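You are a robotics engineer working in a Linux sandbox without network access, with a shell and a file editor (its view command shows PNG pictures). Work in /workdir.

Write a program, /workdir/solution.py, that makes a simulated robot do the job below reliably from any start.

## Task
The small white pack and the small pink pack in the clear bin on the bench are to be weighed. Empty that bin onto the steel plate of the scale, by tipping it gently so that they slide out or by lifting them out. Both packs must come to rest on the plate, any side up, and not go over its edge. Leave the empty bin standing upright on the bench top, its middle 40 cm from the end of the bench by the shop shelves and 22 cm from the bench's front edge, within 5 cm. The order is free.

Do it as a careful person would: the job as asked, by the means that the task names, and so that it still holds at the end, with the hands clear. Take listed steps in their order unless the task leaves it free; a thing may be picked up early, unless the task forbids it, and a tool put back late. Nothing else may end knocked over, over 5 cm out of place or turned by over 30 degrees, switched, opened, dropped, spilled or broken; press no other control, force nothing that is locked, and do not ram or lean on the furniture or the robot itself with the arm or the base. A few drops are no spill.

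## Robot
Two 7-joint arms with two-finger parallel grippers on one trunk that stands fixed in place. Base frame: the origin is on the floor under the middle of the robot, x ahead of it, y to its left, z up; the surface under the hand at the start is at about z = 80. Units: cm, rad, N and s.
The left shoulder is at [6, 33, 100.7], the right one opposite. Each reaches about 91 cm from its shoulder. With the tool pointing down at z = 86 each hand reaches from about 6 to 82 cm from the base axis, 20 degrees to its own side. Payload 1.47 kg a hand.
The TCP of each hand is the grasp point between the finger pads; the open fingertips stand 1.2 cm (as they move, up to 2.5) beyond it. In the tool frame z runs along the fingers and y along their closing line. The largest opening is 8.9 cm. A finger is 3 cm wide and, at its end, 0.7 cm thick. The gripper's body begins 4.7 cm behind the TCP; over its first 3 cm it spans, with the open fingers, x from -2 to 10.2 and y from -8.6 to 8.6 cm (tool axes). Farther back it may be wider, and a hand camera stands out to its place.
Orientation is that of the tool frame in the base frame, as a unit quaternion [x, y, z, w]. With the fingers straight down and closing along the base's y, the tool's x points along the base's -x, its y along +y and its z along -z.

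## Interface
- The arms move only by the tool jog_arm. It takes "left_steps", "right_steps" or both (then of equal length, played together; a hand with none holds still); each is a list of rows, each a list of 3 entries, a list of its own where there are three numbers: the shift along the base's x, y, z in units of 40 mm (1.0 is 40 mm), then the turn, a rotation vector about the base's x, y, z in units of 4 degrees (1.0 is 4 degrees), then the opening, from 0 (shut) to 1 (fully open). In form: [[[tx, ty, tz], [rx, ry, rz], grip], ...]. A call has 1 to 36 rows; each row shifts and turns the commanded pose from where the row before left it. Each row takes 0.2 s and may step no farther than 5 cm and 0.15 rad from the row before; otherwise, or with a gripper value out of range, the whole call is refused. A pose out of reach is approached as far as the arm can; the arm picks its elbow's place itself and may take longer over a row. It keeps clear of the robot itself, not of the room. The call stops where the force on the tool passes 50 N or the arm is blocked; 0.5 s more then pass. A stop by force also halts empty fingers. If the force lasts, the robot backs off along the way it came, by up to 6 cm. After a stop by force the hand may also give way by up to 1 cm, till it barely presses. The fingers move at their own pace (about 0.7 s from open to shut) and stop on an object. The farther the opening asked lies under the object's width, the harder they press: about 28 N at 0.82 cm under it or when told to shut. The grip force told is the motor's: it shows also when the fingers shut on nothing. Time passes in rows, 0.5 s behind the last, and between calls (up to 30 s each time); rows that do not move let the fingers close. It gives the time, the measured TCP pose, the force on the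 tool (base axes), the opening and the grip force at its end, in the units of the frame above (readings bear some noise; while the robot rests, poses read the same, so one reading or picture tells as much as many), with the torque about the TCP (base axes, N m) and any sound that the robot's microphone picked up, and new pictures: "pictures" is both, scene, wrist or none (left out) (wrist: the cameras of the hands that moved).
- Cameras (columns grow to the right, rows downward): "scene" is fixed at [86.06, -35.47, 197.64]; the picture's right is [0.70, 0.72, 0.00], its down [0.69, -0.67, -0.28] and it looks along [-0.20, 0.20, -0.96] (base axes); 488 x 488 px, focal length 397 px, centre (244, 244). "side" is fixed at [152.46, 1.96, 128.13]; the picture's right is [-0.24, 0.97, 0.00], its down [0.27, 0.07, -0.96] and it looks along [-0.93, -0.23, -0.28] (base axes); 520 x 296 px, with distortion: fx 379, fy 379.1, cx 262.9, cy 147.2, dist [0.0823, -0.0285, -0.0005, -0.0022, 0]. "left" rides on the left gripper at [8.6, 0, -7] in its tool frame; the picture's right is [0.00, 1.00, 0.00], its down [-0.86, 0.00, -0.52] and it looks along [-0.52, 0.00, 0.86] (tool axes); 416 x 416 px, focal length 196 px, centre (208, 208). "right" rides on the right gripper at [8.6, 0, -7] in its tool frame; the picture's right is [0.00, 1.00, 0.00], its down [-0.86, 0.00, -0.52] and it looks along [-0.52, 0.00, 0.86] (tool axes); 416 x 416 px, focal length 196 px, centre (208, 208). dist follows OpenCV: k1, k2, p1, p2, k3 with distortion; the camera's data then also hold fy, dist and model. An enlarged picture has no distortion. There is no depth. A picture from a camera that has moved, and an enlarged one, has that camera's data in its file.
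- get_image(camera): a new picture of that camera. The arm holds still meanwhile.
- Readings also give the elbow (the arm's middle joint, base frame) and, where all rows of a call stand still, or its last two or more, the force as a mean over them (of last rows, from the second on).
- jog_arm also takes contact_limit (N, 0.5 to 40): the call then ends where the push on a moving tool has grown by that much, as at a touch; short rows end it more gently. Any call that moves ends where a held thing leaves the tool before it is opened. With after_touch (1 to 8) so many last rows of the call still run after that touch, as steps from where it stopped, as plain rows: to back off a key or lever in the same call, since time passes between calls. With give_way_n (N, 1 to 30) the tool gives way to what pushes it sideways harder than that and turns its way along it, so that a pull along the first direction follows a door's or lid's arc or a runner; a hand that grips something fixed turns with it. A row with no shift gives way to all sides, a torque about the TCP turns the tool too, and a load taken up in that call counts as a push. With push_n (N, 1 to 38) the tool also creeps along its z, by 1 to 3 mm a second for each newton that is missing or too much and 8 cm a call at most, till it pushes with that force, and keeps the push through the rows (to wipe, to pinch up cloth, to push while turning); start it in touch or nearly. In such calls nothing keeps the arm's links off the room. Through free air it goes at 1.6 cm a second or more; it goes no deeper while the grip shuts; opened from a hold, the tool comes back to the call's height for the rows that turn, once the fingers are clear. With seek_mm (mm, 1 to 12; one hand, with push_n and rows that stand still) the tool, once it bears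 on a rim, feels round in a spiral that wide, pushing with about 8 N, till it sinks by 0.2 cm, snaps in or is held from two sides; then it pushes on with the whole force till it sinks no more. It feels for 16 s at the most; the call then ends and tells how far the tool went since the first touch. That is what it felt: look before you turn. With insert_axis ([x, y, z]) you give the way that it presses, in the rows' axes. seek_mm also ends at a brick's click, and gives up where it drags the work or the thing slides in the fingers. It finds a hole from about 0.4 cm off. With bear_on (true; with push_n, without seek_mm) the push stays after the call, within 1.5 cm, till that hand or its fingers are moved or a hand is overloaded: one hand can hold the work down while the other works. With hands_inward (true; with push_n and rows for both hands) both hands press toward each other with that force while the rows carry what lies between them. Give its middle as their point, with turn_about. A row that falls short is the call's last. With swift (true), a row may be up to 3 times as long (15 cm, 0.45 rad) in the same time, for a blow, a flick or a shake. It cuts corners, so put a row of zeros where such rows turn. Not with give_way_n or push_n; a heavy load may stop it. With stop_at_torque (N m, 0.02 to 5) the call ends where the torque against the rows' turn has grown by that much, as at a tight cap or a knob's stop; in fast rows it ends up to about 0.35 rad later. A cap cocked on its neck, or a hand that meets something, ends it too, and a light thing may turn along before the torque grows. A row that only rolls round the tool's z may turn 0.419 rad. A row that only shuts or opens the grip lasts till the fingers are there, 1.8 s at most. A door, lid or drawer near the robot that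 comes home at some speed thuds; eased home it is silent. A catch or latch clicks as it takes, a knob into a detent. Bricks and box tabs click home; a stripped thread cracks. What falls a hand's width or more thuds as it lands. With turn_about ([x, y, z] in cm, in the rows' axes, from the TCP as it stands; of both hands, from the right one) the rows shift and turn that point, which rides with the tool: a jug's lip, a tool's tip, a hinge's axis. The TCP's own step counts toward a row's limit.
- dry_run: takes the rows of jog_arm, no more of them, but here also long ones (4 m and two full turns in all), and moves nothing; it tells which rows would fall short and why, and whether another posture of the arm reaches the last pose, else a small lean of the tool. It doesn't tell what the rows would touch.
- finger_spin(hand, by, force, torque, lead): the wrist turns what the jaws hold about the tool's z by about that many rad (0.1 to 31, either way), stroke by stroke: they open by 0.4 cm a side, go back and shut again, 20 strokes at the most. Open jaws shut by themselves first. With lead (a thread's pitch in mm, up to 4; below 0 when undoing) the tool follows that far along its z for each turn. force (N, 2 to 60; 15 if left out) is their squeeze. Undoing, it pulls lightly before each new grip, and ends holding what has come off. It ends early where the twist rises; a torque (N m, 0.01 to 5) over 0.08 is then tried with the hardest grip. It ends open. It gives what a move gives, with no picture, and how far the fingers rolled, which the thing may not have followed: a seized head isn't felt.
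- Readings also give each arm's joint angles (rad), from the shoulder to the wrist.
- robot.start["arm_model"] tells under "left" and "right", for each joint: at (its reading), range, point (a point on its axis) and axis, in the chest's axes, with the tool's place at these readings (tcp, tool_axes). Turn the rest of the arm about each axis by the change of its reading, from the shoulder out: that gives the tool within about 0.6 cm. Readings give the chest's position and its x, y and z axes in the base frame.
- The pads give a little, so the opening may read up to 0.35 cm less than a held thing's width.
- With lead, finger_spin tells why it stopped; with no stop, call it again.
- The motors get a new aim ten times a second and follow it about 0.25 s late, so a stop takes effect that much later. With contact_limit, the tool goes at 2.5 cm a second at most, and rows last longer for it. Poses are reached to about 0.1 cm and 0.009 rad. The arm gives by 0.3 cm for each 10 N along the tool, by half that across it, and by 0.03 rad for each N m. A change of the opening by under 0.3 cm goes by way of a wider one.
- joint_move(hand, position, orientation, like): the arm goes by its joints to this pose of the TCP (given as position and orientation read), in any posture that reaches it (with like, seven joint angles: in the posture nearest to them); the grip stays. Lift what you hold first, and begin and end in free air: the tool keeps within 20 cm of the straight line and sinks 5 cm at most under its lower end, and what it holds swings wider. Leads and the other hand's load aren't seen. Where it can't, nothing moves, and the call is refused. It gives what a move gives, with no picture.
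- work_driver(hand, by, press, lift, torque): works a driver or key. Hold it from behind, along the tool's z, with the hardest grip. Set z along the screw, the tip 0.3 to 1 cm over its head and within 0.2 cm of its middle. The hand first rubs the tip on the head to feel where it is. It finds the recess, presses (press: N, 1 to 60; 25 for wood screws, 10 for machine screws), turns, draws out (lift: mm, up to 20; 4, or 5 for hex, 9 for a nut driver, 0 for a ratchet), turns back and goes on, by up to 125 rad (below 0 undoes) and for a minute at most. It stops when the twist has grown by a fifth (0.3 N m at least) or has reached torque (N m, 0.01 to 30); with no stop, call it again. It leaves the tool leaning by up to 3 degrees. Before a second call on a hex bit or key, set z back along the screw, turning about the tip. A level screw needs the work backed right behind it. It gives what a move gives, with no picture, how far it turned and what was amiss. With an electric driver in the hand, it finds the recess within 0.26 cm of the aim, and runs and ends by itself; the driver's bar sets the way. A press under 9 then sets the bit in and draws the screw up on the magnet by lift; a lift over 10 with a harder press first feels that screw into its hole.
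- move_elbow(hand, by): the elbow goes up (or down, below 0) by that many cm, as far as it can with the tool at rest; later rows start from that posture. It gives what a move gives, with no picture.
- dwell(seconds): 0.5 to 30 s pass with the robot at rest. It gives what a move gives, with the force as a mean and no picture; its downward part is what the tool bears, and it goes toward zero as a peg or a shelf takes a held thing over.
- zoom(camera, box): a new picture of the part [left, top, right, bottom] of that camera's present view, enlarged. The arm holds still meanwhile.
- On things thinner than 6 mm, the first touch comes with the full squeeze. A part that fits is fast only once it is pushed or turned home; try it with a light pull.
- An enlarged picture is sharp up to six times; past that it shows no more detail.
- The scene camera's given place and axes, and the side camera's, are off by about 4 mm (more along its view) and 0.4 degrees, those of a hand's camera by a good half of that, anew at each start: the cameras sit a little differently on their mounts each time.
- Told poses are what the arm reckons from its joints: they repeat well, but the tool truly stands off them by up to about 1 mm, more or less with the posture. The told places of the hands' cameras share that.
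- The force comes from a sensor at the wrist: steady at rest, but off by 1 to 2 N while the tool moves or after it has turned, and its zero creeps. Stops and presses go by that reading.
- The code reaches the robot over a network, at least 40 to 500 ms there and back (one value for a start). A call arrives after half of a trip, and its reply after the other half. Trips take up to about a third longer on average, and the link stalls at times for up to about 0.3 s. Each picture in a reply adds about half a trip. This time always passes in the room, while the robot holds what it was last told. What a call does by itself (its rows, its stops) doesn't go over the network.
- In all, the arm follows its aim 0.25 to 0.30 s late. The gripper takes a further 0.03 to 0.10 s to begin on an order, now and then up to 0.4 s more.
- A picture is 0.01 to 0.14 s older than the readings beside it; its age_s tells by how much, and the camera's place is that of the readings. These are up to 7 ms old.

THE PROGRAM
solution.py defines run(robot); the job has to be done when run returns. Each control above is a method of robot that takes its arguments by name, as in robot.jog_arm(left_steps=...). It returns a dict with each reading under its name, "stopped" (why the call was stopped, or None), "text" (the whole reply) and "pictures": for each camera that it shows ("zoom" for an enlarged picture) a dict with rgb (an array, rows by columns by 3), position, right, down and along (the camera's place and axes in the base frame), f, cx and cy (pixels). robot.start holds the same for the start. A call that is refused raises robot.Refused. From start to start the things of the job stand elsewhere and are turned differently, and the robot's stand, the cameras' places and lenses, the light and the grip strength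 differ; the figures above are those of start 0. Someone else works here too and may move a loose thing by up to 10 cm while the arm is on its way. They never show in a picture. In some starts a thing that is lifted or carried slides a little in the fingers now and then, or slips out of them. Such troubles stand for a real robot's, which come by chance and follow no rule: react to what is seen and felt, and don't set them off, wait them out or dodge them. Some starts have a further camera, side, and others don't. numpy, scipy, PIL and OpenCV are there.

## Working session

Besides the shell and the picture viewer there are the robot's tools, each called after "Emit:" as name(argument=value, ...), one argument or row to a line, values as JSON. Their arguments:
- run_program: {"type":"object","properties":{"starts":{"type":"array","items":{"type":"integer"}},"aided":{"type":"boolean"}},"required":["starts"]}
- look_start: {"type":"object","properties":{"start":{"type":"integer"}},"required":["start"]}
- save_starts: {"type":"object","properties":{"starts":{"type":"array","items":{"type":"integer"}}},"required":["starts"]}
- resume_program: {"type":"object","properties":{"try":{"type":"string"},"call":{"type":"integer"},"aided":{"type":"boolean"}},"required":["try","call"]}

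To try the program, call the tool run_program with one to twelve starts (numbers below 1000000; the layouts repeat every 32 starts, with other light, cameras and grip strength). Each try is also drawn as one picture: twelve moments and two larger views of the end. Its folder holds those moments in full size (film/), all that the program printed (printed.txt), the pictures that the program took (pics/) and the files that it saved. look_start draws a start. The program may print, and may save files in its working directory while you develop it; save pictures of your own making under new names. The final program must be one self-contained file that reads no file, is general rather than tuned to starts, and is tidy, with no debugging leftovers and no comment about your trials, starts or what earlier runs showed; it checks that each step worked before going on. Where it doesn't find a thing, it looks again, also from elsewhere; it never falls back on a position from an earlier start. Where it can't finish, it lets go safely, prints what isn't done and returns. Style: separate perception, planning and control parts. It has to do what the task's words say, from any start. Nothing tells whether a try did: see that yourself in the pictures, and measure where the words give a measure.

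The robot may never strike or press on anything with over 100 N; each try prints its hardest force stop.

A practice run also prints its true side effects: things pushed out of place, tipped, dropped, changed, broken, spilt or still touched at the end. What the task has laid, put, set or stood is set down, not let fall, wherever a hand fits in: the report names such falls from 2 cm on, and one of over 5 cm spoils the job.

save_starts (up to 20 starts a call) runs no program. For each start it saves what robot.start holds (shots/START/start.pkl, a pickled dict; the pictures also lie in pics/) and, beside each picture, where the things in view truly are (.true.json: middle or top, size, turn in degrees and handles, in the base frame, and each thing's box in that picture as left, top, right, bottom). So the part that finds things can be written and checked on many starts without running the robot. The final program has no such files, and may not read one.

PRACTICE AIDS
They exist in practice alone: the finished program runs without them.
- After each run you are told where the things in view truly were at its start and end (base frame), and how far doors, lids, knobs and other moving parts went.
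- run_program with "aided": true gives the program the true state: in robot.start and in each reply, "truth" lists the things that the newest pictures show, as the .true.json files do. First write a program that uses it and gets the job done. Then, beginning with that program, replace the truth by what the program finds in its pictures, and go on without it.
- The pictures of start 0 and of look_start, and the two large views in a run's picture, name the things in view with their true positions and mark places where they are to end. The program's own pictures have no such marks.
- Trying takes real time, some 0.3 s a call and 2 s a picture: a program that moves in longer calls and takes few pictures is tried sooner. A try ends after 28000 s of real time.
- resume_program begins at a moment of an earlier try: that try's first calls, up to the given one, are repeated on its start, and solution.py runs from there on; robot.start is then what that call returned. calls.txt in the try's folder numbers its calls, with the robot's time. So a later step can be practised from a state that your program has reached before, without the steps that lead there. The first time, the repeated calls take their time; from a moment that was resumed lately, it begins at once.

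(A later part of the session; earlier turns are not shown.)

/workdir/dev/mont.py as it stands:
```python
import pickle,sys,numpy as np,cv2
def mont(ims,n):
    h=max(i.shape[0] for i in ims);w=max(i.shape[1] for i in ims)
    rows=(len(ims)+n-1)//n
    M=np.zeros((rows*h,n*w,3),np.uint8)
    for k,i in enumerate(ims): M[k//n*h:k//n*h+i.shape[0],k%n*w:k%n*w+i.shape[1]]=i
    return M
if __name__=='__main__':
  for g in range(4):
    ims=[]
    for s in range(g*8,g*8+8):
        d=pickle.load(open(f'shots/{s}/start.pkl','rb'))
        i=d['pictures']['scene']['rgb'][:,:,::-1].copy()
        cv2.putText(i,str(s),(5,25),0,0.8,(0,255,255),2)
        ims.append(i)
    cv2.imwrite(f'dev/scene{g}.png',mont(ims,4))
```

```bash
cd /workdir && ls -la . src dev && cat src/p0_head.py && cat src/p1_perception.py
```

```text
.:
total 40
drwxr-xr-x  8 agent agent 4096 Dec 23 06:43 .
drwxr-xr-x 22 root  root  4096 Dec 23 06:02 ..
drwxr-xr-x  2 agent agent 4096 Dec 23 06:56 dev
drwxr-xr-x  2 agent agent 4096 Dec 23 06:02 pics
drwxr-xr-x 17 agent agent 4096 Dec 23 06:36 runs
drwxr-xr-x 34 agent agent 4096 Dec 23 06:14 shots
-rw-r--r--  1 agent agent 5456 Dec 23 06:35 solution.py
drwxr-xr-x  2 agent agent 4096 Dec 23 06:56 src
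drwxr-xr-x  3 agent agent 4096 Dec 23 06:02 start0

dev:
total 17584
drwxr-xr-x 2 agent agent    4096 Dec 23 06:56 .
drwxr-xr-x 8 agent agent    4096 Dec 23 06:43 ..
-rw-r--r-- 1 agent agent    5593 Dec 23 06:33 aided_v1.py
-rw-r--r-- 1 agent agent    1721 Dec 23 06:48 e1.py
-rw-r--r-- 1 agent agent    1514 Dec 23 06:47 e2.py
-rw-r--r-- 1 agent agent    1356 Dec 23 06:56 e3.py
-rw-r--r-- 1 agent agent    1145 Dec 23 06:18 geo.py
-rw-r--r-- 1 agent agent     378 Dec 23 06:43 lib.py
-rw-r--r-- 1 agent agent     611 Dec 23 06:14 mont.py
-rw-r--r-- 1 agent agent 2416074 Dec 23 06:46 o.png
-rw-r--r-- 1 agent agent 3879346 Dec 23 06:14 scene0.png
-rw-r--r-- 1 agent agent 3842506 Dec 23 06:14 scene1.png
-rw-r--r-- 1 agent agent 3846371 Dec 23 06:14 scene2.png
-rw-r--r-- 1 agent agent 3938112 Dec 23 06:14 scene3.png
-rw-r--r-- 1 agent agent     249 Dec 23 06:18 showpk.py
-rw-r--r-- 1 agent agent     498 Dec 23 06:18 t1.py
-rw-r--r-- 1 agent agent     478 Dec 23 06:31 t2.py
-rw-r--r-- 1 agent agent    1297 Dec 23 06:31 t3.py
-rw-r--r-- 1 agent agent     829 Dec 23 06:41 t4.py
-rw-r--r-- 1 agent agent     673 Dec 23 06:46 t5.py
-rw-r--r-- 1 agent agent     980 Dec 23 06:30 trace.py

src:
total 44
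drwxr-xr-x 2 agent agent  4096 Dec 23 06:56 .
drwxr-xr-x 8 agent agent  4096 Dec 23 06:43 ..
-rw-r--r-- 1 agent agent  6064 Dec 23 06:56 p0_head.py
-rw-r--r-- 1 agent agent 15388 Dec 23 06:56 p1_perception.py
-rw-r--r-- 1 agent agent 10491 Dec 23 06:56 p2_planning.py
"""Lift two small packs out of a clear bin onto a scale, then stand the bin at its place on the bench.

Parts: the models of the things, perception, planning, control, and the job itself.
Lengths are in cm in the base frame, angles in degrees.
"""
from dataclasses import dataclass, replace
from itertools import combinations, product

import cv2
import numpy as np
from scipy.spatial.transform import Rotation

# ======================================================================================
# Models
# ======================================================================================

BENCH_Z = 80.0
GOAL_FROM_FRONT = 22.0
GOAL_FROM_END = 40.0

BIN_OUTLINE = (35.1, 26.0)      # the dark line round its floor: length, width
BIN_WALL_SPACING = 26.2         # between the middles of the long walls
BIN_FLOOR_Z = BENCH_Z + 0.4
BIN_RIM_Z = BENCH_Z + 12.4

PLATE_OUTLINE = (23.3, 31.0)    # the dark line round the plate: depth, width
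PLATE_FLAT = (22.0, 30.0)
PLATE_Z = BENCH_Z + 9.1
KEY_PANEL_Z = BENCH_Z + 8.0
SCALE_BODY = ((-23.0, 14.0), (-17.0, 17.0))     # spans in the plate's frame
SCALE_PRINTER = ((-24.0, -9.0), (-26.5, -16.0))
SCALE_DISPLAY = ((13.0, 24.0), (-17.0, 17.0))

PACK_LENGTH, PACK_WIDTH, PACK_THICKNESS = 7.3, 4.7, 3.0
COLOURS = ("pink", "white")

CAMERA_PLACE = np.array([8.6, 0.0, -7.0])       # of a hand camera, in the tool frame
FULL_OPENING = 8.9


def turn_2d(yaw):
    c, s = np.cos(np.radians(yaw)), np.sin(np.radians(yaw))
    return np.array([[c, -s], [s, c]])


def wrap(angle, period=360.0):
    return (angle + period / 2) % period - period / 2


@dataclass(frozen=True)
class Place:
    """A position and heading on a level plane."""
    x: float
    y: float
    yaw: float = 0.0

    @property
    def xy(self):
        return np.array([self.x, self.y])

    def to_base(self, points):
        return np.asarray(points, float) @ turn_2d(self.yaw).T + self.xy

    def to_local(self, points):
        return (np.asarray(points, float) - self.xy) @ turn_2d(self.yaw)

    def shifted(self, along, across):
        return Place(*self.to_base([along, across]), self.yaw)

    def covers(self, points, size, margin=0.0):
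        """Which points lie in the rectangle of that size about this place."""
        return np.all(np.abs(self.to_local(points)) <= np.asarray(size) / 2 + margin, axis=-1)

    def distance(self, other):
        return float(np.linalg.norm(self.xy - other.xy))


@dataclass(frozen=True)
class Pack:
    """A pack as seen: its heading is that of its length."""
    colour: str
    place: Place
    width: float
    foot_z: float
    top_z: float
    score: float

    @property
    def corners(self):
        return self.place.to_base([(a * PACK_LENGTH / 2, b * self.width / 2) for a, b in product((-1, 1), repeat=2)])


@dataclass(frozen=True)
class Block:
    """An obstacle: an upright box from the bench up to a height."""
    place: Place
    size: tuple
    top_z: float

    @classmethod
    def spanning(cls, frame, spans, top_z):
        return cls(frame.shifted(*np.mean(spans, axis=1)), tuple(np.ptp(spans, axis=1)), top_z)

    def distance(self, points):
        beyond = np.column_stack([np.abs(self.place.to_local(points[:, :2])) - np.asarray(self.size) / 2,
                                  points[:, 2] - self.top_z])
        return np.linalg.norm(np.maximum(beyond, 0.0), axis=1) + np.minimum(beyond.max(axis=1), 0.0)


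class Layout:
    """Where the things were last seen."""

    def __init__(self):
        self.corner = None      # the bench's front corner by the shelves
        self.plate = None
        self.bin = None
        self.packs = {}

    @property
    def bin_goal(self):
        return self.corner.shifted(GOAL_FROM_FRONT, -GOAL_FROM_END)

    def support(self, points):
        """The height at which a pack rests at these points."""
        body = Block.spanning(self.plate, SCALE_BODY, KEY_PANEL_Z)
        return np.select([self.plate.covers(points, PLATE_OUTLINE), body.place.covers(points, body.size, -0.5),
                          self.bin.covers(points, BIN_OUTLINE)], [PLATE_Z, KEY_PANEL_Z, BIN_FLOOR_Z], BENCH_Z)

    def on_plate(self, colour):
        pack = self.packs.get(colour)
        return pack is not None and bool(self.plate.covers(pack.corners, PLATE_FLAT, -1.0).all())

    def in_bin(self, colour):
        return colour in self.packs and bool(self.bin.covers(self.packs[colour].place.xy, BIN_OUTLINE))

    def obstacles(self, but=None):
        length, width = BIN_OUTLINE
        walls = [Block(self.bin.shifted(0.0, side * width / 2), (length + 0.6, 0.6), BIN_RIM_Z) for side in (-1, 1)]
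        walls += [Block(self.bin.shifted(end * length / 2, 0.0), (0.6, width + 0.6), BIN_RIM_Z) for end in (-1, 1)]
        scale = [Block.spanning(self.plate, SCALE_BODY, PLATE_Z), Block.spanning(self.plate, SCALE_PRINTER, PLATE_Z + 1.0),
                 Block.spanning(self.plate, SCALE_DISPLAY, BENCH_Z + 39.0)]
        packs = [Block(pack.place, (PACK_LENGTH, pack.width), pack.top_z) for colour, pack in self.packs.items() if colour != but]
        return walls + scale + packs


@dataclass(frozen=True)
class Pose:
    """A tool pose. The camera stands out along the heading; with lean, the fingers point that way too."""
    x: float
    y: float
    z: float
    yaw: float
    lean: float

    @classmethod
    def placing(cls, tool_point, at, yaw, lean):
        """The pose that brings this point of the tool to that point of the base frame."""
        return cls(*(np.asarray(at, float) - cls(0.0, 0.0, 0.0, yaw, lean).to_base(tool_point)), yaw, lean)

    @property
    def position(self):
        return np.array([self.x, self.y, self.z])

    @property
    def rotation(self):
        return Rotation.from_euler("ZYX", [self.yaw, -self.lean, 180.0], degrees=True)

    @property
    def vector(self):
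        return np.array([self.x, self.y, self.z, self.yaw, self.lean])

    def to_base(self, points):
        return self.rotation.apply(points) + self.position

    def at_height(self, z):
        return replace(self, z=z)


# ======================================================================================
# Perception
# ======================================================================================

def blur(image, sigma):
    return cv2.GaussianBlur(image, (0, 0), sigma)


def box_mean(image, rows, columns):
    return cv2.blur(image, (int(columns) | 1, int(rows) | 1))


def shifted(image, rows, columns):
    """The image as read that many cells further on, with zeros beyond its border."""
    shift = np.float32([[1, 0, columns], [0, 1, rows]])
    return cv2.warpAffine(image, shift, image.shape[::-1], flags=cv2.INTER_LINEAR | cv2.WARP_INVERSE_MAP)


def peak(image):
    row, column = np.unravel_index(np.argmax(image), image.shape)
    return float(image[row, column]), row, column


class Grid:
    """A square of cells on a level plane; its rows follow its heading."""

    def __init__(self, place, radius, cell):
        self.place, self.cell = place, cell
        self.half = int(round(radius / cell))
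        self.size = 2 * self.half + 1

    def place_at(self, row, column):
        return self.place.shifted((row - self.half) * self.cell, (column - self.half) * self.cell)

    def points(self):
        steps = (np.arange(self.size) - self.half) * self.cell
        return self.place.to_base(np.stack(np.meshgrid(steps, steps, indexing="ij"), axis=-1))

    def cells_to_base(self, z):
        """The matrix that takes (column, row, 1) to a point of the base frame."""
        axes = turn_2d(self.place.yaw) * self.cell
        return np.vstack([np.column_stack([axes[:, 1], axes[:, 0], self.place_at(0, 0).xy]), [0.0, 0.0, z]])


class View:
    """A picture with its camera, which can be resampled on level planes."""

    def __init__(self, picture, on_hand, height_error=0.0):
        self.position = np.asarray(picture["position"], float) - [0.0, 0.0, height_error]
        self.axes = np.array([picture["right"], picture["down"], picture["along"]], float)
        self.lens = np.array([[picture["f"], 0.0, picture["cx"] - 0.5],
                              [0.0, picture.get("fy", picture["f"]), picture["cy"] - 0.5],
                              [0.0, 0.0, 1.0]])
        self.rgb = np.asarray(picture["rgb"], np.float32)
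        if picture.get("dist") is not None:
            self.rgb = cv2.undistort(self.rgb, self.lens, np.asarray(picture["dist"], float))
        self.light = np.log(self.rgb.mean(axis=2) + 12.0)
        self.clear = (~self._own_gripper() if on_hand else np.ones(self.light.shape)).astype(np.float32)

    def _own_gripper(self):
        rows, columns = np.indices(self.light.shape)
        side = np.abs(columns - self.lens[0, 2]) / self.lens[0, 0]
        down = (rows - self.lens[1, 2]) / self.lens[1, 1]
        finger = (down > 0.13) & (side > 0.33) & (side < 0.53 + 1.0 * (down - 0.13))
        return finger | (down > 0.68) | ((down > 0.45) & (side > 0.33))

    def pixels_per_cm(self, z):
        return self.lens[0, 0] / (self.position[2] - z)

    def smoothed(self, image, cell, z):
        """The image without the detail that a grid of that cell size cannot hold."""
        return blur(image, max(0.3, 0.45 * cell * self.pixels_per_cm(z)))

    def resample(self, image, grid, z):
        to_base = grid.cells_to_base(z) - np.outer(self.position, [0.0, 0.0, 1.0])
        return cv2.warpPerspective(image, self.lens @ self.axes @ to_base, (grid.size, grid.size),
                                   flags=cv2.INTER_LINEAR | cv2.WARP_INVERSE_MAP)

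    def plan(self, grid, z):
        """Log brightness on the grid, and where it is known."""
        light = self.resample(self.smoothed(self.light, grid.cell, z), grid, z)
        known = cv2.erode((self.resample(self.clear, grid, z) > 0.99).astype(np.float32), np.ones((7, 7)))
        return light, known

    def tints(self, grid, z):
        """Log red and log blue over green on the grid, with the camera's colour cast taken out."""
        levels = np.log(self.smoothed(self.rgb, 3 * grid.cell, z) + 12.0)
        tints = levels[..., [0, 2]] - levels[..., [1]]
        return self.resample(np.ascontiguousarray(tints - np.median(tints[self.clear > 0], axis=0)), grid, z)

    def grain(self, z):
        """Fine detail at even contrast, and where neither glare nor the gripper hides it."""
        scale = self.pixels_per_cm(z)
        band = blur(self.light, max(0.7, 0.07 * scale)) - blur(self.light, max(1.8, 0.3 * scale))
        glare = (self.rgb.min(axis=2) > 235).astype(np.uint8)
        reach = np.ones((int(0.7 * scale) | 1,) * 2, np.uint8)
        glare = cv2.dilate(cv2.morphologyEx(glare, cv2.MORPH_OPEN, reach), reach)
        known = self.clear * (1 - glare)
        return known * band / np.sqrt(blur(band * band, 0.3 * scale) + 0.012 ** 2), known


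def search_headings(measure, centre, headings):
    """The best (score, place) that measure(grid place) finds, first coarsely, then finely in heading."""
    step = headings[1] - headings[0]
    best = max((measure(replace(centre, yaw=yaw)) for yaw in headings), key=lambda found: found[0])
    finer = best[1].yaw + step * np.linspace(-0.6, 0.6, 7)
    return max((measure(replace(centre, yaw=yaw)) for yaw in finer), key=lambda found: found[0])


def along_sides(maps, known, grid, size):
    """For each cell as the middle of a rectangle: the mean along each side, the weakest side first.

    maps holds one weighted image for the sides that cross the rows' way and one for the other two.
    """
    sides = []
    for axis, step in enumerate(np.eye(2)):
        length = np.where(step, 1, (size[1 - axis] - 2.0) / grid.cell)
        line = box_mean(maps[axis], *length) / np.maximum(box_mean(known, *length), 0.5)
        line = 0.5 * (line + cv2.dilate(line, np.ones(np.where(step, 3, 1), np.uint8)))
        sides += [shifted(line, *(sign * step * size[axis] / 2 / grid.cell)) for sign in (-1, 1)]
    return np.sort(sides, axis=0)


def dark_outline(views, grid, z, size, line_width):
    """For each cell as the middle of a rectangle: how well a dark line shows on all four of its sides."""
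    lines, weight = [0.0, 0.0], 0.0
    for view in views:
        light, known = view.plan(grid, z)
        weight = weight + known
        for axis, step in enumerate(np.eye(2)):
            streaks = box_mean(light, *np.where(step, 1, 1.6 / grid.cell))
            gap = step * line_width / grid.cell
            darker = np.minimum(shifted(streaks, *gap), shifted(streaks, *-gap)) - streaks
            lines[axis] = lines[axis] + known * np.clip(darker / 0.1, -0.3, 1.0)
    return np.tensordot([0.4, 0.3, 0.15, 0.15], along_sides(lines, weight, grid, size), axes=1)


def find_bin(views, near, radius, headings):
    """(score, place) of the bin, by the dark line round its floor."""
    def measure(place):
        grid = Grid(place, radius + 19.0, 0.2)
        score, row, column = peak(dark_outline(views, grid, BENCH_Z + 0.3, BIN_OUTLINE, 0.6))
        return score, grid.place_at(row, column)
    return search_headings(measure, near, headings)


def find_plate(views, near, radius, headings):
    """(score, place) of the scale's plate: a dark outline round a smooth inside."""
    def measure(place):
        grid = Grid(place, radius + 17.0, 0.25)
        smooth = weight = 0.0
        for view in views:
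            light, known = view.plan(grid, PLATE_Z)
            detail = box_mean(np.abs(blur(light, 0.7) - blur(light, 1.8)), 3, 3)
            smooth, weight = smooth + known * np.clip(2.0 - detail / 0.008, 0.0, 1.0), weight + known
        border = along_sides([smooth, smooth], weight, grid, np.array(PLATE_OUTLINE) - 4.0)[0]
        outline = dark_outline(views, grid, PLATE_Z + 0.2, PLATE_OUTLINE, 0.8)
        score, row, column = peak(outline * np.clip(border / 0.7, 0.0, 1.0))
        return score, grid.place_at(row, column)
    return search_headings(measure, near, headings)


class Stereo:
    """Compares the fine detail of views that one hand took from nearby places."""

    def __init__(self, views, grid, z):
        self.views, self.grid = views, grid
        grains = [view.grain(z) for view in views]
        self.grains = [np.dstack([view.smoothed(grain, grid.cell, z), known]) for view, (grain, known) in zip(views, grains)]
        self.planes = {}

    def agreement(self, z, window):
        """Per pair of views: the correlation on the plane at that height, and where both views see it."""
        key = round(z, 2), window
        if key not in self.planes:
            seen = [view.resample(grain, self.grid, z) for view, grain in zip(self.views, self.grains)]
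            sigma = window / self.grid.cell
            power = [blur(s[..., 0] ** 2, sigma) + 0.04 for s in seen]
            pairs = list(combinations(range(len(seen)), 2))
            known = np.array([seen[a][..., 1] * seen[b][..., 1] for a, b in pairs])
            match = [blur(seen[a][..., 0] * seen[b][..., 0], sigma) / np.sqrt(power[a] * power[b]) for a, b in pairs]
            self.planes[key] = known * match, known
        return self.planes[key]

    def all_agree(self, z, window=0.2):
        match, known = self.agreement(z, window)
        return match.sum(axis=0) / np.maximum(known.sum(axis=0), 1.0)

    def any_agree(self, z, window=0.2):
        return self.agreement(z, window)[0].max(axis=0)

    def bench_level(self):
        """The height at which the bench top appears; the camera's mounting error moves it a little."""
        heights = BENCH_Z + np.arange(-2.0, 2.01, 0.2)
        return float(max(heights, key=lambda z: np.mean(np.maximum(self.all_agree(z, 0.5), 0.0) ** 2)))


def bench_shows_at(views, place):
    stereo = Stereo(views, Grid(place, 4.0, 0.25), BENCH_Z)
    return np.mean(stereo.all_agree(stereo.bench_level(), 0.5)) > 0.3


def find_bench_corner(views, near, radius, headings):
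    """(score, place) of the bench's front left corner: where the surface at the bench's height ends two ways."""
    level = Stereo(views, Grid(near, radius, 0.25), BENCH_Z).bench_level()

    def measure(place):
        grid = Grid(place, radius, 0.25)
        stereo = Stereo(views, grid, BENCH_Z)
        known = stereo.agreement(level, 0.5)[1].max(axis=0)
        bench = known * np.clip(stereo.all_agree(level, 0.5) / 0.6, 0.0, 1.0)
        depth, length = 2.5 / grid.cell, 24.0 / grid.cell

        def share(image, size, offset):
            return shifted(box_mean(image, *size) / np.maximum(box_mean(known, *size), 0.3), *offset)
        front = (share(bench, (depth, length), (depth / 2, -length / 2))
                 * share(known - bench, (depth, length), (-depth / 2, -length / 2)))
        end = (share(bench, (length, depth), (length / 2, -depth / 2))
               * share(known - bench, (length, depth), (length / 2, depth / 2)))
        score, row, column = peak(np.sqrt(np.maximum(front * end, 0.0)))
        return score, grid.place_at(row, column)
    return search_headings(measure, near, headings)


def pack_shapes(cell, heading):
    """For a pack lying flat and on edge: (width, height, the mask of its surface at each height)."""
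    steps = np.arange(-round(4.6 / cell), round(4.6 / cell) + 1) * cell
    points = np.stack(np.meshgrid(steps, steps, indexing="ij"), axis=-1)
    along, across = np.abs(np.moveaxis(points @ turn_2d(heading), -1, 0))

    def within(value, limit):
        return np.clip((limit - value) / cell + 0.5, 0.0, 1.0).astype(np.float32)
    sides = within(across, PACK_WIDTH / 2)
    top, shoulder, whole = (within(along, limit) * sides for limit in (1.9, 2.7, PACK_LENGTH / 2))
    flat = {PACK_THICKNESS - 0.1: top, PACK_THICKNESS - 0.7: shoulder - top, PACK_THICKNESS / 2: whole - shoulder}
    lens = within(across, np.interp(along, (1.6, 3.3), (PACK_THICKNESS / 2, 0.2))) * within(along, PACK_LENGTH / 2)
    return (PACK_WIDTH, PACK_THICKNESS, flat), (PACK_THICKNESS, PACK_WIDTH, {PACK_WIDTH - 0.3: lens})


def pinkness(views, grid, z):
    tints = np.median([view.tints(grid, z) for view in views], axis=0)
    return np.clip(np.minimum(tints[..., 0] / 0.2, tints[..., 1] / 0.08) - 0.4, 0.0, 1.0)


def colour_of(pack, views):
    """The name of the pack that has this one's colour, or None if it has neither's."""
    grid = Grid(pack.place, 7.0, 0.2)
    z = pack.top_z - 0.7
    inside = pack.place.covers(grid.points(), (PACK_LENGTH, pack.width), -0.5)
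    if pinkness(views, grid, z)[inside].mean() > 0.25:
        return "pink"
    light = np.median([view.plan(grid, z)[0] for view in views], axis=0)
    tint = np.abs(np.median([view.tints(grid, z) for view in views], axis=0)).max(axis=-1)
    usual = np.median([np.median(view.light[view.clear > 0]) for view in views])
    return "white" if np.median(light[inside]) > usual - 0.55 and np.median(tint[inside]) < 0.2 else None


def pack_candidates(stereo, foot_z, ground_z, allowed, count):
    """The places where the shape of a pack, resting at foot_z, explains the views better than the bare ground."""
    cell = 2 * stereo.grid.cell

    def halved(image):
        return np.ascontiguousarray(blur(image.astype(np.float32), 0.8)[::2, ::2])

    def best_of(agree, z, slack):
        return halved(np.max([agree(z + offset) for offset in slack], axis=0))
    ground = np.maximum(best_of(stereo.any_agree, ground_z, (-0.12, 0.12)), 0.0)
    pink = 0.4 * halved(pinkness(stereo.views, stereo.grid, foot_z + 2.0))
    gains = {height: best_of(stereo.all_agree, foot_z + height, (-0.25, 0.25)) + pink - ground
             for _, _, masks in pack_shapes(cell, 0.0) for height in masks}
    fits, scores = [], []
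    for heading in np.arange(-90.0, 90.0, 5.0):
        for width, height, masks in pack_shapes(cell, heading):
            total = sum(cv2.filter2D(gains[z], -1, mask, borderType=cv2.BORDER_CONSTANT) for z, mask in masks.items())
            scores.append(total * cell ** 2 / (PACK_LENGTH * PACK_WIDTH))
            fits.append((heading, width, height))
    best, which = np.max(scores, axis=0), np.argmax(scores, axis=0)
    best[~allowed[::2, ::2]] = -1.0
    found = []
    for _ in range(count):
        score, row, column = peak(best)
        heading, width, height = fits[which[row, column]]
        place = stereo.grid.place_at(2 * row, 2 * column)
        found.append(Pack("", replace(place, yaw=place.yaw + heading), width, foot_z, foot_z + height, score))
        cv2.circle(best, (int(column), int(row)), int(4.2 / cell), -1.0, -1)
    return found


def find_packs(views, near, radius, layout, least_score):
    """The packs on any level of the layout within that radius, the surest first."""
    grid = Grid(near, radius, 0.125)
    stereo = Stereo(views, grid, layout.support(near.xy))
    support = layout.support(grid.points())
    found = []
    for foot_z, ground_z in ((BENCH_Z + 0.2, BENCH_Z), (KEY_PANEL_Z + 0.2, KEY_PANEL_Z), (PLATE_Z, PLATE_Z)):
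        allowed = np.abs(support - foot_z) < 0.5
        if allowed.any():
            found += pack_candidates(stereo, foot_z, ground_z, allowed, 4)
    packs = []
    for pack in sorted(found, key=lambda p: -p.score):
        if pack.score >= least_score and all(pack.place.distance(other.place) > 4.0 for other in packs):
            foot_z = float(layout.support(pack.place.xy))
            packs.append(replace(pack, colour=colour_of(pack, views), foot_z=foot_z, top_z=pack.top_z - pack.foot_z + foot_z))
    return [pack for pack in packs if pack.colour]
```

```bash
cd /workdir && cat src/p2_planning.py && cat dev/lib.py && cat dev/aided_v1.py
```

```text
# ======================================================================================
# Planning
# ======================================================================================

VIEW_LEAN = 25.0
PAD_POINT = np.array([0.0, 0.0, 1.0])       # the point between the pads that comes to a pack's middle
TRAVEL_Z = BIN_RIM_Z + 6.0
RIM_GRIP_Z = BIN_RIM_Z - 2.2
BIN_LIFT = 1.8


class Reach:
    """What one arm reaches, from the lengths in its model."""

    def __init__(self, model, chest):
        joints = np.array(model["point"], float)
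        tool_z = np.array(model["tool_axes"], float)[2]
        to_tool = np.array(model["tcp"], float) - joints[5]
        self.shoulder = joints[1] + chest
        self.stretch = np.linalg.norm(joints[3] - joints[1]) + np.linalg.norm(joints[5] - joints[3])
        self.hand_length = abs(to_tool @ tool_z)
        self.wrist_offset = np.linalg.norm(np.cross(to_tool, tool_z))

    def bearing(self, x, y):
        return float(np.degrees(np.arctan2(y - self.shoulder[1], x - self.shoulder[0])))

    def unwound(self, place):
        """The heading, counted from the middle of the last joint's range."""
        bearing = self.bearing(place.x, place.y)
        return bearing + wrap(place.yaw - bearing)

    def reaches(self, pose):
        tool_z = pose.rotation.apply([0.0, 0.0, 1.0])
        wrist = pose.position - self.hand_length * tool_z - self.shoulder
        span = np.hypot(wrist @ tool_z, np.linalg.norm(np.cross(wrist, tool_z)) - self.wrist_offset)
        return 22.0 < span < self.stretch - 1.5 and abs(pose.yaw - self.bearing(pose.x, pose.y)) < 150.0


def fingertip(opening):
    """How far the fingers end beyond the TCP."""
    return 2.5 - 1.3 * (opening / FULL_OPENING) ** 2.8


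def gripper_points(opening):
    """Points on the surface of the fingers, their links, the body and the camera, in the tool frame."""
    half, tip = opening / 2, fingertip(opening)
    knuckle = 5.6 + 3.0 * opening / FULL_OPENING
    boxes = [((-2.3, 2.3), (-5.5, 5.5), (-8.0, -4.7)), ((-3.9, 3.9), (-6.0, 6.0), (-17.0, -8.0)),
             ((-6.0, -3.9), (-2.2, 2.2), (-15.2, -10.2)), ((-4.5, 4.5), (-6.0, 4.5), (-24.0, -17.0)),
             ((7.0, 10.3), (-1.7, 1.7), (-10.0, -5.6)), ((10.3, 11.2), (-1.7, 1.7), (-10.0, -7.0)),
             ((3.9, 7.0), (-0.6, 0.6), (-13.0, -9.0))]
    for side in (-1, 1):
        boxes += [((-1.6, 1.6), (side * half, side * (half + 1.0)), (tip - 3.0, tip)),
                  ((-1.6, 1.6), (side * half, side * (half + 2.4)), (-4.7, tip - 3.0)),
                  ((-1.2, 1.2), (side * half, side * knuckle), (-9.5, -4.7))]
    points = []
    for box in boxes:
        steps = [np.linspace(a, b, int(abs(b - a) / 0.9) + 2) for a, b in box]
        lattice = np.stack(np.meshgrid(*steps), axis=-1).reshape(-1, 3)
        points.append(lattice[np.isclose(lattice[:, :, None], np.array(box)).any(axis=(1, 2))])
    return np.vstack(points)


def clearance(points, obstacles):
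    return min(float(block.distance(points).min()) for block in obstacles)


def view_poses(reach, place, z, height, look):
    """Three poses from which the hand's camera sees the place from above; each further look uses others."""
    offsets = np.array([(-5.0, -4.5), (-5.0, 4.5), (3.0, 0.0)]) @ turn_2d(50.0 * look).T
    middle = place.xy - [height / 8 + 2.0 * (look % 2), 0.0]
    inward = (reach.shoulder[:2] + [35.0, 0.0] - middle) / 20
    for steps in range(21):
        poses = [Pose.placing(CAMERA_PLACE, [*(middle + steps * inward + offset), z + height], 0.0, VIEW_LEAN)
                 for offset in offsets]
        if all(reach.reaches(pose) for pose in poses):
            break
    return [pose.at_height(max(pose.z, TRAVEL_Z)) for pose in poses]


def zoom_box(pose, place, z, radius, picture):
    """The square of the hand camera's picture that holds the place with that radius round it."""
    right, down, along = pose.rotation.apply([[0.0, 1.0, 0.0], [-0.856, 0.0, -0.517], [-0.517, 0.0, 0.856]])
    ray = np.array([place.x, place.y, z]) - pose.to_base(CAMERA_PLACE)
    middle = np.array([picture["cx"], picture["cy"]]) + picture["f"] * np.array([ray @ right, ray @ down]) / (ray @ along)
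    size = np.array(np.shape(picture["rgb"])[1::-1])
    half = min(picture["f"] * radius / (ray @ along), size.min() / 2 - 1.0)
    middle = np.clip(middle, half + 0.5, size - half - 0.5)
    return [round(float(value), 1) for value in (*(middle - half), *(middle + half))]


@dataclass(frozen=True)
class Grasp:
    pose: Pose
    span: float         # of the pack between the fingers
    opening: float      # on the way down
    hang: float         # how far the pack's underside lies below the TCP


def plan_grasp(pack, layout, reach, attempt=0):
    """The grasp with the most room round the hand, preferably across the pack and leaning as at the plate."""
    obstacles = [block for block in layout.obstacles(but=pack.colour) if block.top_z > pack.foot_z + 1.5]
    ways = [(turn, pack.width, pack.width + slack, cost) for turn in (0.0, 180.0) for slack, cost in ((3.0, 0.0), (1.8, 0.4))]
    ways += [(turn, PACK_LENGTH, FULL_OPENING, 1.0) for turn in (-90.0, 90.0)]
    options = []
    for turn, span, opening, way_cost in ways:
        points = gripper_points(opening)
        shifts = (0.0, -1.0, 1.0, -2.0, 2.0) if span < PACK_LENGTH else (0.0, -1.0, 1.0)
        for twist, shift, lean in product((0.0, -15.0, 15.0), shifts, (20.0, 15.0, 10.0, 0.0, 30.0, -10.0, -20.0)):
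            if twist and opening - span < 2.5:
                continue
            place = replace(pack.place, yaw=pack.place.yaw + turn).shifted(shift, 0.0)
            yaw = reach.unwound(replace(place, yaw=place.yaw + twist))
            hang = fingertip(span) * np.cos(np.radians(lean)) + 1.6 * abs(np.sin(np.radians(lean))) + 0.3
            pose = Pose.placing(PAD_POINT, [place.x, place.y, 0.0], yaw, lean).at_height(pack.foot_z + hang)
            if not (reach.reaches(pose) and reach.reaches(pose.at_height(TRAVEL_Z))):
                continue
            room = clearance(pose.to_base(points), obstacles)
            cost = (way_cost + 0.3 * abs(shift) + 0.03 * abs(twist) + 0.03 * abs(lean - 17.0)
                    + 0.004 * abs(yaw - reach.bearing(place.x, place.y)) - 1.5 * min(room, 1.6))
            if room > 0.45:
                options.append((cost, Grasp(pose, span, opening, hang)))
    options.sort(key=lambda option: option[0])
    return options[min(3 * attempt, len(options) - 1)][1] if options else None


def plan_set_down(grasp, colour, layout, reach):
    """The pose that lays the held pack on a free part of the plate, well inside its edge and as level as can be."""
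    obstacles = [block for block in layout.obstacles(but=colour) if block.top_z > PLATE_Z + 1.5]
    hand = gripper_points(min(grasp.span + 2.0, FULL_OPENING))
    other_is_there = any(layout.on_plate(other) for other in COLOURS if other != colour)
    wanted = np.array([-2.5, 5.5 if other_is_there else -5.0])
    options = []
    for spot, turn, tilt in product(product((-2.5, -4.0, -1.0, 1.5, 4.0), (-8.0, -5.0, -2.0, 2.0, 5.5, 8.0)),
                                    (0.0, -40.0, 40.0, -90.0, 90.0, -135.0, 135.0), (0.0, 5.0, 10.0, 15.0, 20.0, 30.0)):
        cost = 0.3 * np.linalg.norm(spot - wanted) + 0.15 * tilt + 0.008 * abs(turn)
        options.append((cost, layout.plate.shifted(*spot), turn, tilt))
    for _, place, turn, tilt in sorted(options, key=lambda option: option[0]):
        pose = Pose.placing(PAD_POINT, [place.x, place.y, 0.0], place.yaw + turn, grasp.pose.lean + tilt)
        pose = pose.at_height(PLATE_Z + grasp.hang + PACK_LENGTH / 2 * np.sin(np.radians(tilt)))
        if not (reach.reaches(pose) and reach.reaches(pose.at_height(pose.z + 6.0))):
            continue
        middle = np.array([[place.x, place.y, PLATE_Z]])
        if clearance(pose.to_base(hand), obstacles) > 1.2 and clearance(middle, obstacles) > 5.5:
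            return pose
    return None


def plan_carry(start, end, colour, layout):
    """A low way to above the set-down pose that comes in over the scale's side rather than over its keys."""
    corners = [start.vector, end.vector]
    local = layout.plate.to_local([start.x, start.y])
    if local[0] < -PLATE_OUTLINE[0] / 2 and local[1] > SCALE_BODY[1][1]:
        gate = np.array([*layout.plate.to_base([-8.0, SCALE_BODY[1][1] + 3.0]), *end.vector[2:]])
        corners.insert(1, gate)
    way = np.vstack([np.linspace(a, b, int(np.linalg.norm(b[:2] - a[:2])) + 2) for a, b in zip(corners, corners[1:])])
    needed = np.full(len(way), PLATE_Z)
    for block in layout.obstacles(but=colour):
        if block.top_z < TRAVEL_Z:
            below = block.distance(np.column_stack([way[:, :2], np.full(len(way), block.top_z)])) < 6.0
            needed[below] = np.maximum(needed[below], block.top_z)
    run_up = np.linalg.norm(way[:, None, :2] - way[None, :, :2], axis=-1)
    way[:, 2] = np.max(needed[None, :] - 0.5 * run_up, axis=1) + (end.z - PLATE_Z) + 2.4
    return [Pose(*vector) for vector in way]


def rim_poses(bin_place, z, leans):
    """The poses of both hands astride the middles of the bin's long walls."""
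    poses = {}
    for hand, side in (("left", 1), ("right", -1)):
        wall = bin_place.shifted(0.0, side * BIN_WALL_SPACING / 2)
        poses[hand] = Pose.placing(PAD_POINT, [wall.x, wall.y, 0.0], wall.yaw, leans[hand]).at_height(z)
    return poses


def plan_rim_leans(start, end, reaches):
    """For each hand the lean at which it reaches its wall at both places, or None."""
    leans = {}
    for hand, reach in reaches.items():
        for lean in (10.0, 20.0, 30.0, 40.0):
            if all(reach.reaches(rim_poses(place, z, dict.fromkeys(reaches, lean))[hand])
                   for place in (start, end) for z in (RIM_GRIP_Z, TRAVEL_Z)):
                leans[hand] = lean
                break
    return leans if len(leans) == len(reaches) else None


def plan_bin_way(start, end, layout):
    """Places of the bin from start to end; it first leaves the scale sideways where it stands close to it."""
    corners = [start, end]
    side_gap = layout.plate.to_local(start.xy)[1] - BIN_OUTLINE[1] / 2 - SCALE_BODY[1][1]
    if side_gap < 5.0:
        corners.insert(1, Place(*(start.xy + turn_2d(layout.plate.yaw) @ [0.0, 5.0 - side_gap]), start.yaw))
    legs = [np.linspace([a.x, a.y, a.yaw], [b.x, b.y, b.yaw], 12) for a, b in zip(corners, corners[1:])]
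    return [Place(*row) for row in np.vstack(legs)]

import pickle,sys,glob,time
sys.path.insert(0,'/workdir/dev')
src=''.join(open(f).read() for f in sorted(glob.glob('/workdir/src/p*.py')))
import types
M=types.ModuleType('sol'); sys.modules['sol']=M
exec(compile(src,'sol','exec'),M.__dict__)
from sol import *
from mont import mont
def col(a): return cv2.applyColorMap(np.clip(a*255,0,255).astype(np.uint8),cv2.COLORMAP_TURBO)
import numpy as np, pickle
from scipy.spatial.transform import Rotation as R
def project(p,X):
    d=np.asarray(X,float)-p['position']
    return np.array([p['cx']+p['f']*d@p['right']/(d@p['along']),p['cy']+p['f']*d@p['down']/(d@p['along'])])
def att(yaw,lean): return R.from_euler('ZYX',[yaw,-lean,180],degrees=True)
def run(robot):
    log=open('log.txt','w')
    def print(*a): log.write(' '.join(map(str,a))+'\n'); log.flush()
    st=dict(robot.start); pics=[]; T={}
    def upd(r,tag):
        st.update(r)
        for t in r.get('truth',[]):
            if 'size' in t: T[t['name']]=t
        for c,p in r.get('pictures',{}).items(): pics.append((tag,c,p,{k:dict(v) for k,v in T.items()}))
        if 'time' in r:
            print(tag,r['time'],'STOP' if r['stopped'] else '',r['stopped'],*[(h[0],r[h+'_position'],r[h+'_opening'],r[h+'_gripper_force'],r[h+'_wrist_force'],r[h+'_joint angles']) for h in('left','right')])
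            known=('time','left_','right_','chest','left joints','right joints')
            for l in r['text'].split('\n'):
                if not l.startswith(known): print('     >>',l)
            print('      ',[(n[:4],t['centre'],t['yaw'],t['tilt']) for n,t in T.items() if 'pack' in n or 'bin' in n])
    upd(robot.start,'start')
    G={'left':1.0,'right':1.0}
    def move(tag,goals,step=3,still=0,**k):
        D={}
        for h,(pos,rot) in goals.items():
            p0=np.array(st[h+'_position']);r0=R.from_quat(st[h+'_orientation'])
            D[h]=(np.array(pos)-p0,(rot*r0.inv()).as_rotvec())
        n=max(2,int(np.ceil(max(max(np.linalg.norm(d)/step,np.linalg.norm(w)/0.1) for d,w in D.values()))))
        n=min(n,36-still)
        rows={h+'_steps':[[list(d/n/4),list(np.degrees(w)/n/4),G[h]]]*n+[[[0,0,0],[0,0,0],G[h]]]*still for h,(d,w) in D.items()}
        r=robot.jog_arm(**rows,**k); upd(r,tag); return r
    def grip(tag,hs,g,**k):
        for h in hs: G[h]=g
        r=robot.jog_arm(**{h+'_steps':[[[0,0,0],[0,0,0],g]] for h in hs},**k); upd(r,tag)
    def zoom(tag,c,box):
        upd(robot.zoom(camera=c,box=box),tag+'_'+c)
    # roll
    rows={}
    for h in G:
        j7=st[h+'_joint angles'][6]; ax=robot.start['arm_model'][h]['axis'][6][2]
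        s=-np.sign(j7)*np.sign(ax)
        rows[h+'_steps']=[[[0,0,(118-st[h+'_position'][2])/4/12],[0,0,s*15/4],1.0]]*12
    rows={h:[[[0,0,(118-st[h[:-6]+'_position'][2])/4/24],[0,0,v[0][1][2]/2],1.0]]*24 for h,v in rows.items()}
    upd(robot.jog_arm(**rows),'roll')
    pl=np.array(T['scale platter']['top']) if 'scale platter' in T else None
    move('survey',{'left':([35,50,115],att(0,20)),'right':([45,-45,118],att(0,31))},pictures='both')
    zoom('survey','scene',[0,0,244,244]);zoom('survey','scene',[244,0,488,244]);zoom('survey','scene',[0,244,244,488]);zoom('survey','scene',[244,244,488,488])
    move('scale',{'right':([66,-44,112],att(0,31))},pictures='wrist')
    pl=np.array(T['scale platter']['top'])
    for name,dy in (('peach biscuit pack',-4),('milk biscuit pack',7)):
      for attempt in range(3):
        b=np.array(T['rose cake bin']['centre'])
        for k,(dx,ddy) in enumerate([(-8,-6),(-8,6),(2,0)]):
            move('bin%d'%k,{'right':([b[0]+dx,b[1]+ddy,108],att(0,25))},pictures='wrist')
        c=np.array(T[name]['centre']); yaw=(T[name]['yaw']+180)%180-90
        move('pre',{'right':([c[0],c[1],96],att(yaw,20))},pictures='wrist')
        c=np.array(T[name]['centre']); yaw=(T[name]['yaw']+180)%180-90
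        move('pre2',{'right':([c[0],c[1],88],att(yaw,20))},pictures='wrist')
        c=np.array(T[name]['centre']); yaw=(T[name]['yaw']+180)%180-90
        move('down',{'right':([c[0],c[1],c[2]+1.1],att(yaw,20))},step=1,contact_limit=6,pictures='wrist')
        grip('close',['right'],0.0,pictures='wrist')
        r=move('lift',{'right':([c[0],c[1],97],att(yaw,20))},step=2,still=3,pictures='wrist')
        if st['right_opening']>2:
            r=move('carry',{'right':([pl[0]-4,pl[1]+dy,96],att(0,20))},pictures='both')
        if st['right_opening']>2:
            r=move('lower',{'right':([pl[0]-4,pl[1]+dy,pl[2]+1.5],att(0,20))},step=0.8,contact_limit=3,pictures='wrist')
        ok=st['right_opening']>2
        grip('open',['right'],0.8,pictures='wrist')
        G['right']=1.0
        p=np.array(st['right_position'])
        move('up',{'right':([p[0]-3,p[1],102],att(0,25))},pictures='both')
        if ok: break
    b=np.array(T['rose cake bin']['centre'])
    G['left']=G['right']=0.6
    move('overbin',{'right':([b[0],b[1]-13.13,102],att(0,10)),'left':([b[0],b[1]+13.13,102],att(0,10))},pictures='both')
    b=np.array(T['rose cake bin']['centre'])
    move('overbin2',{'right':([b[0],b[1]-13.13,96],att(0,10)),'left':([b[0],b[1]+13.13,96],att(0,10))},pictures='wrist')
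    move('straddle',{'right':([b[0],b[1]-13.13,89.8],att(0,10)),'left':([b[0],b[1]+13.13,89.8],att(0,10))},step=1,still=3,contact_limit=6,pictures='wrist')
    grip('closebin',['left','right'],0.0)
    move('liftbin',{'right':([b[0],b[1]-13.13,91.3],att(0,10)),'left':([b[0],b[1]+13.13,91.3],att(0,10))},step=0.5,still=4,pictures='both')
    g=np.array([pl[0]-34,pl[1]+73])
    move('carrybin',{'right':([g[0],g[1]-13.13,91.3],att(0,10)),'left':([g[0],g[1]+13.13,91.3],att(0,10))},step=2,still=3,pictures='both')
    move('lowerbin',{'right':([g[0],g[1]-13.13,89.5],att(0,10)),'left':([g[0],g[1]+13.13,89.5],att(0,10))},step=0.4,still=3,pictures='wrist')
    grip('openbin',['left','right'],0.5)
    move('upbin',{'right':([g[0],g[1]-13.13,102],att(0,10)),'left':([g[0],g[1]+13.13,102],att(0,10))},step=2,pictures='both')
    pickle.dump(pics,open('rec.pkl','wb'))
```

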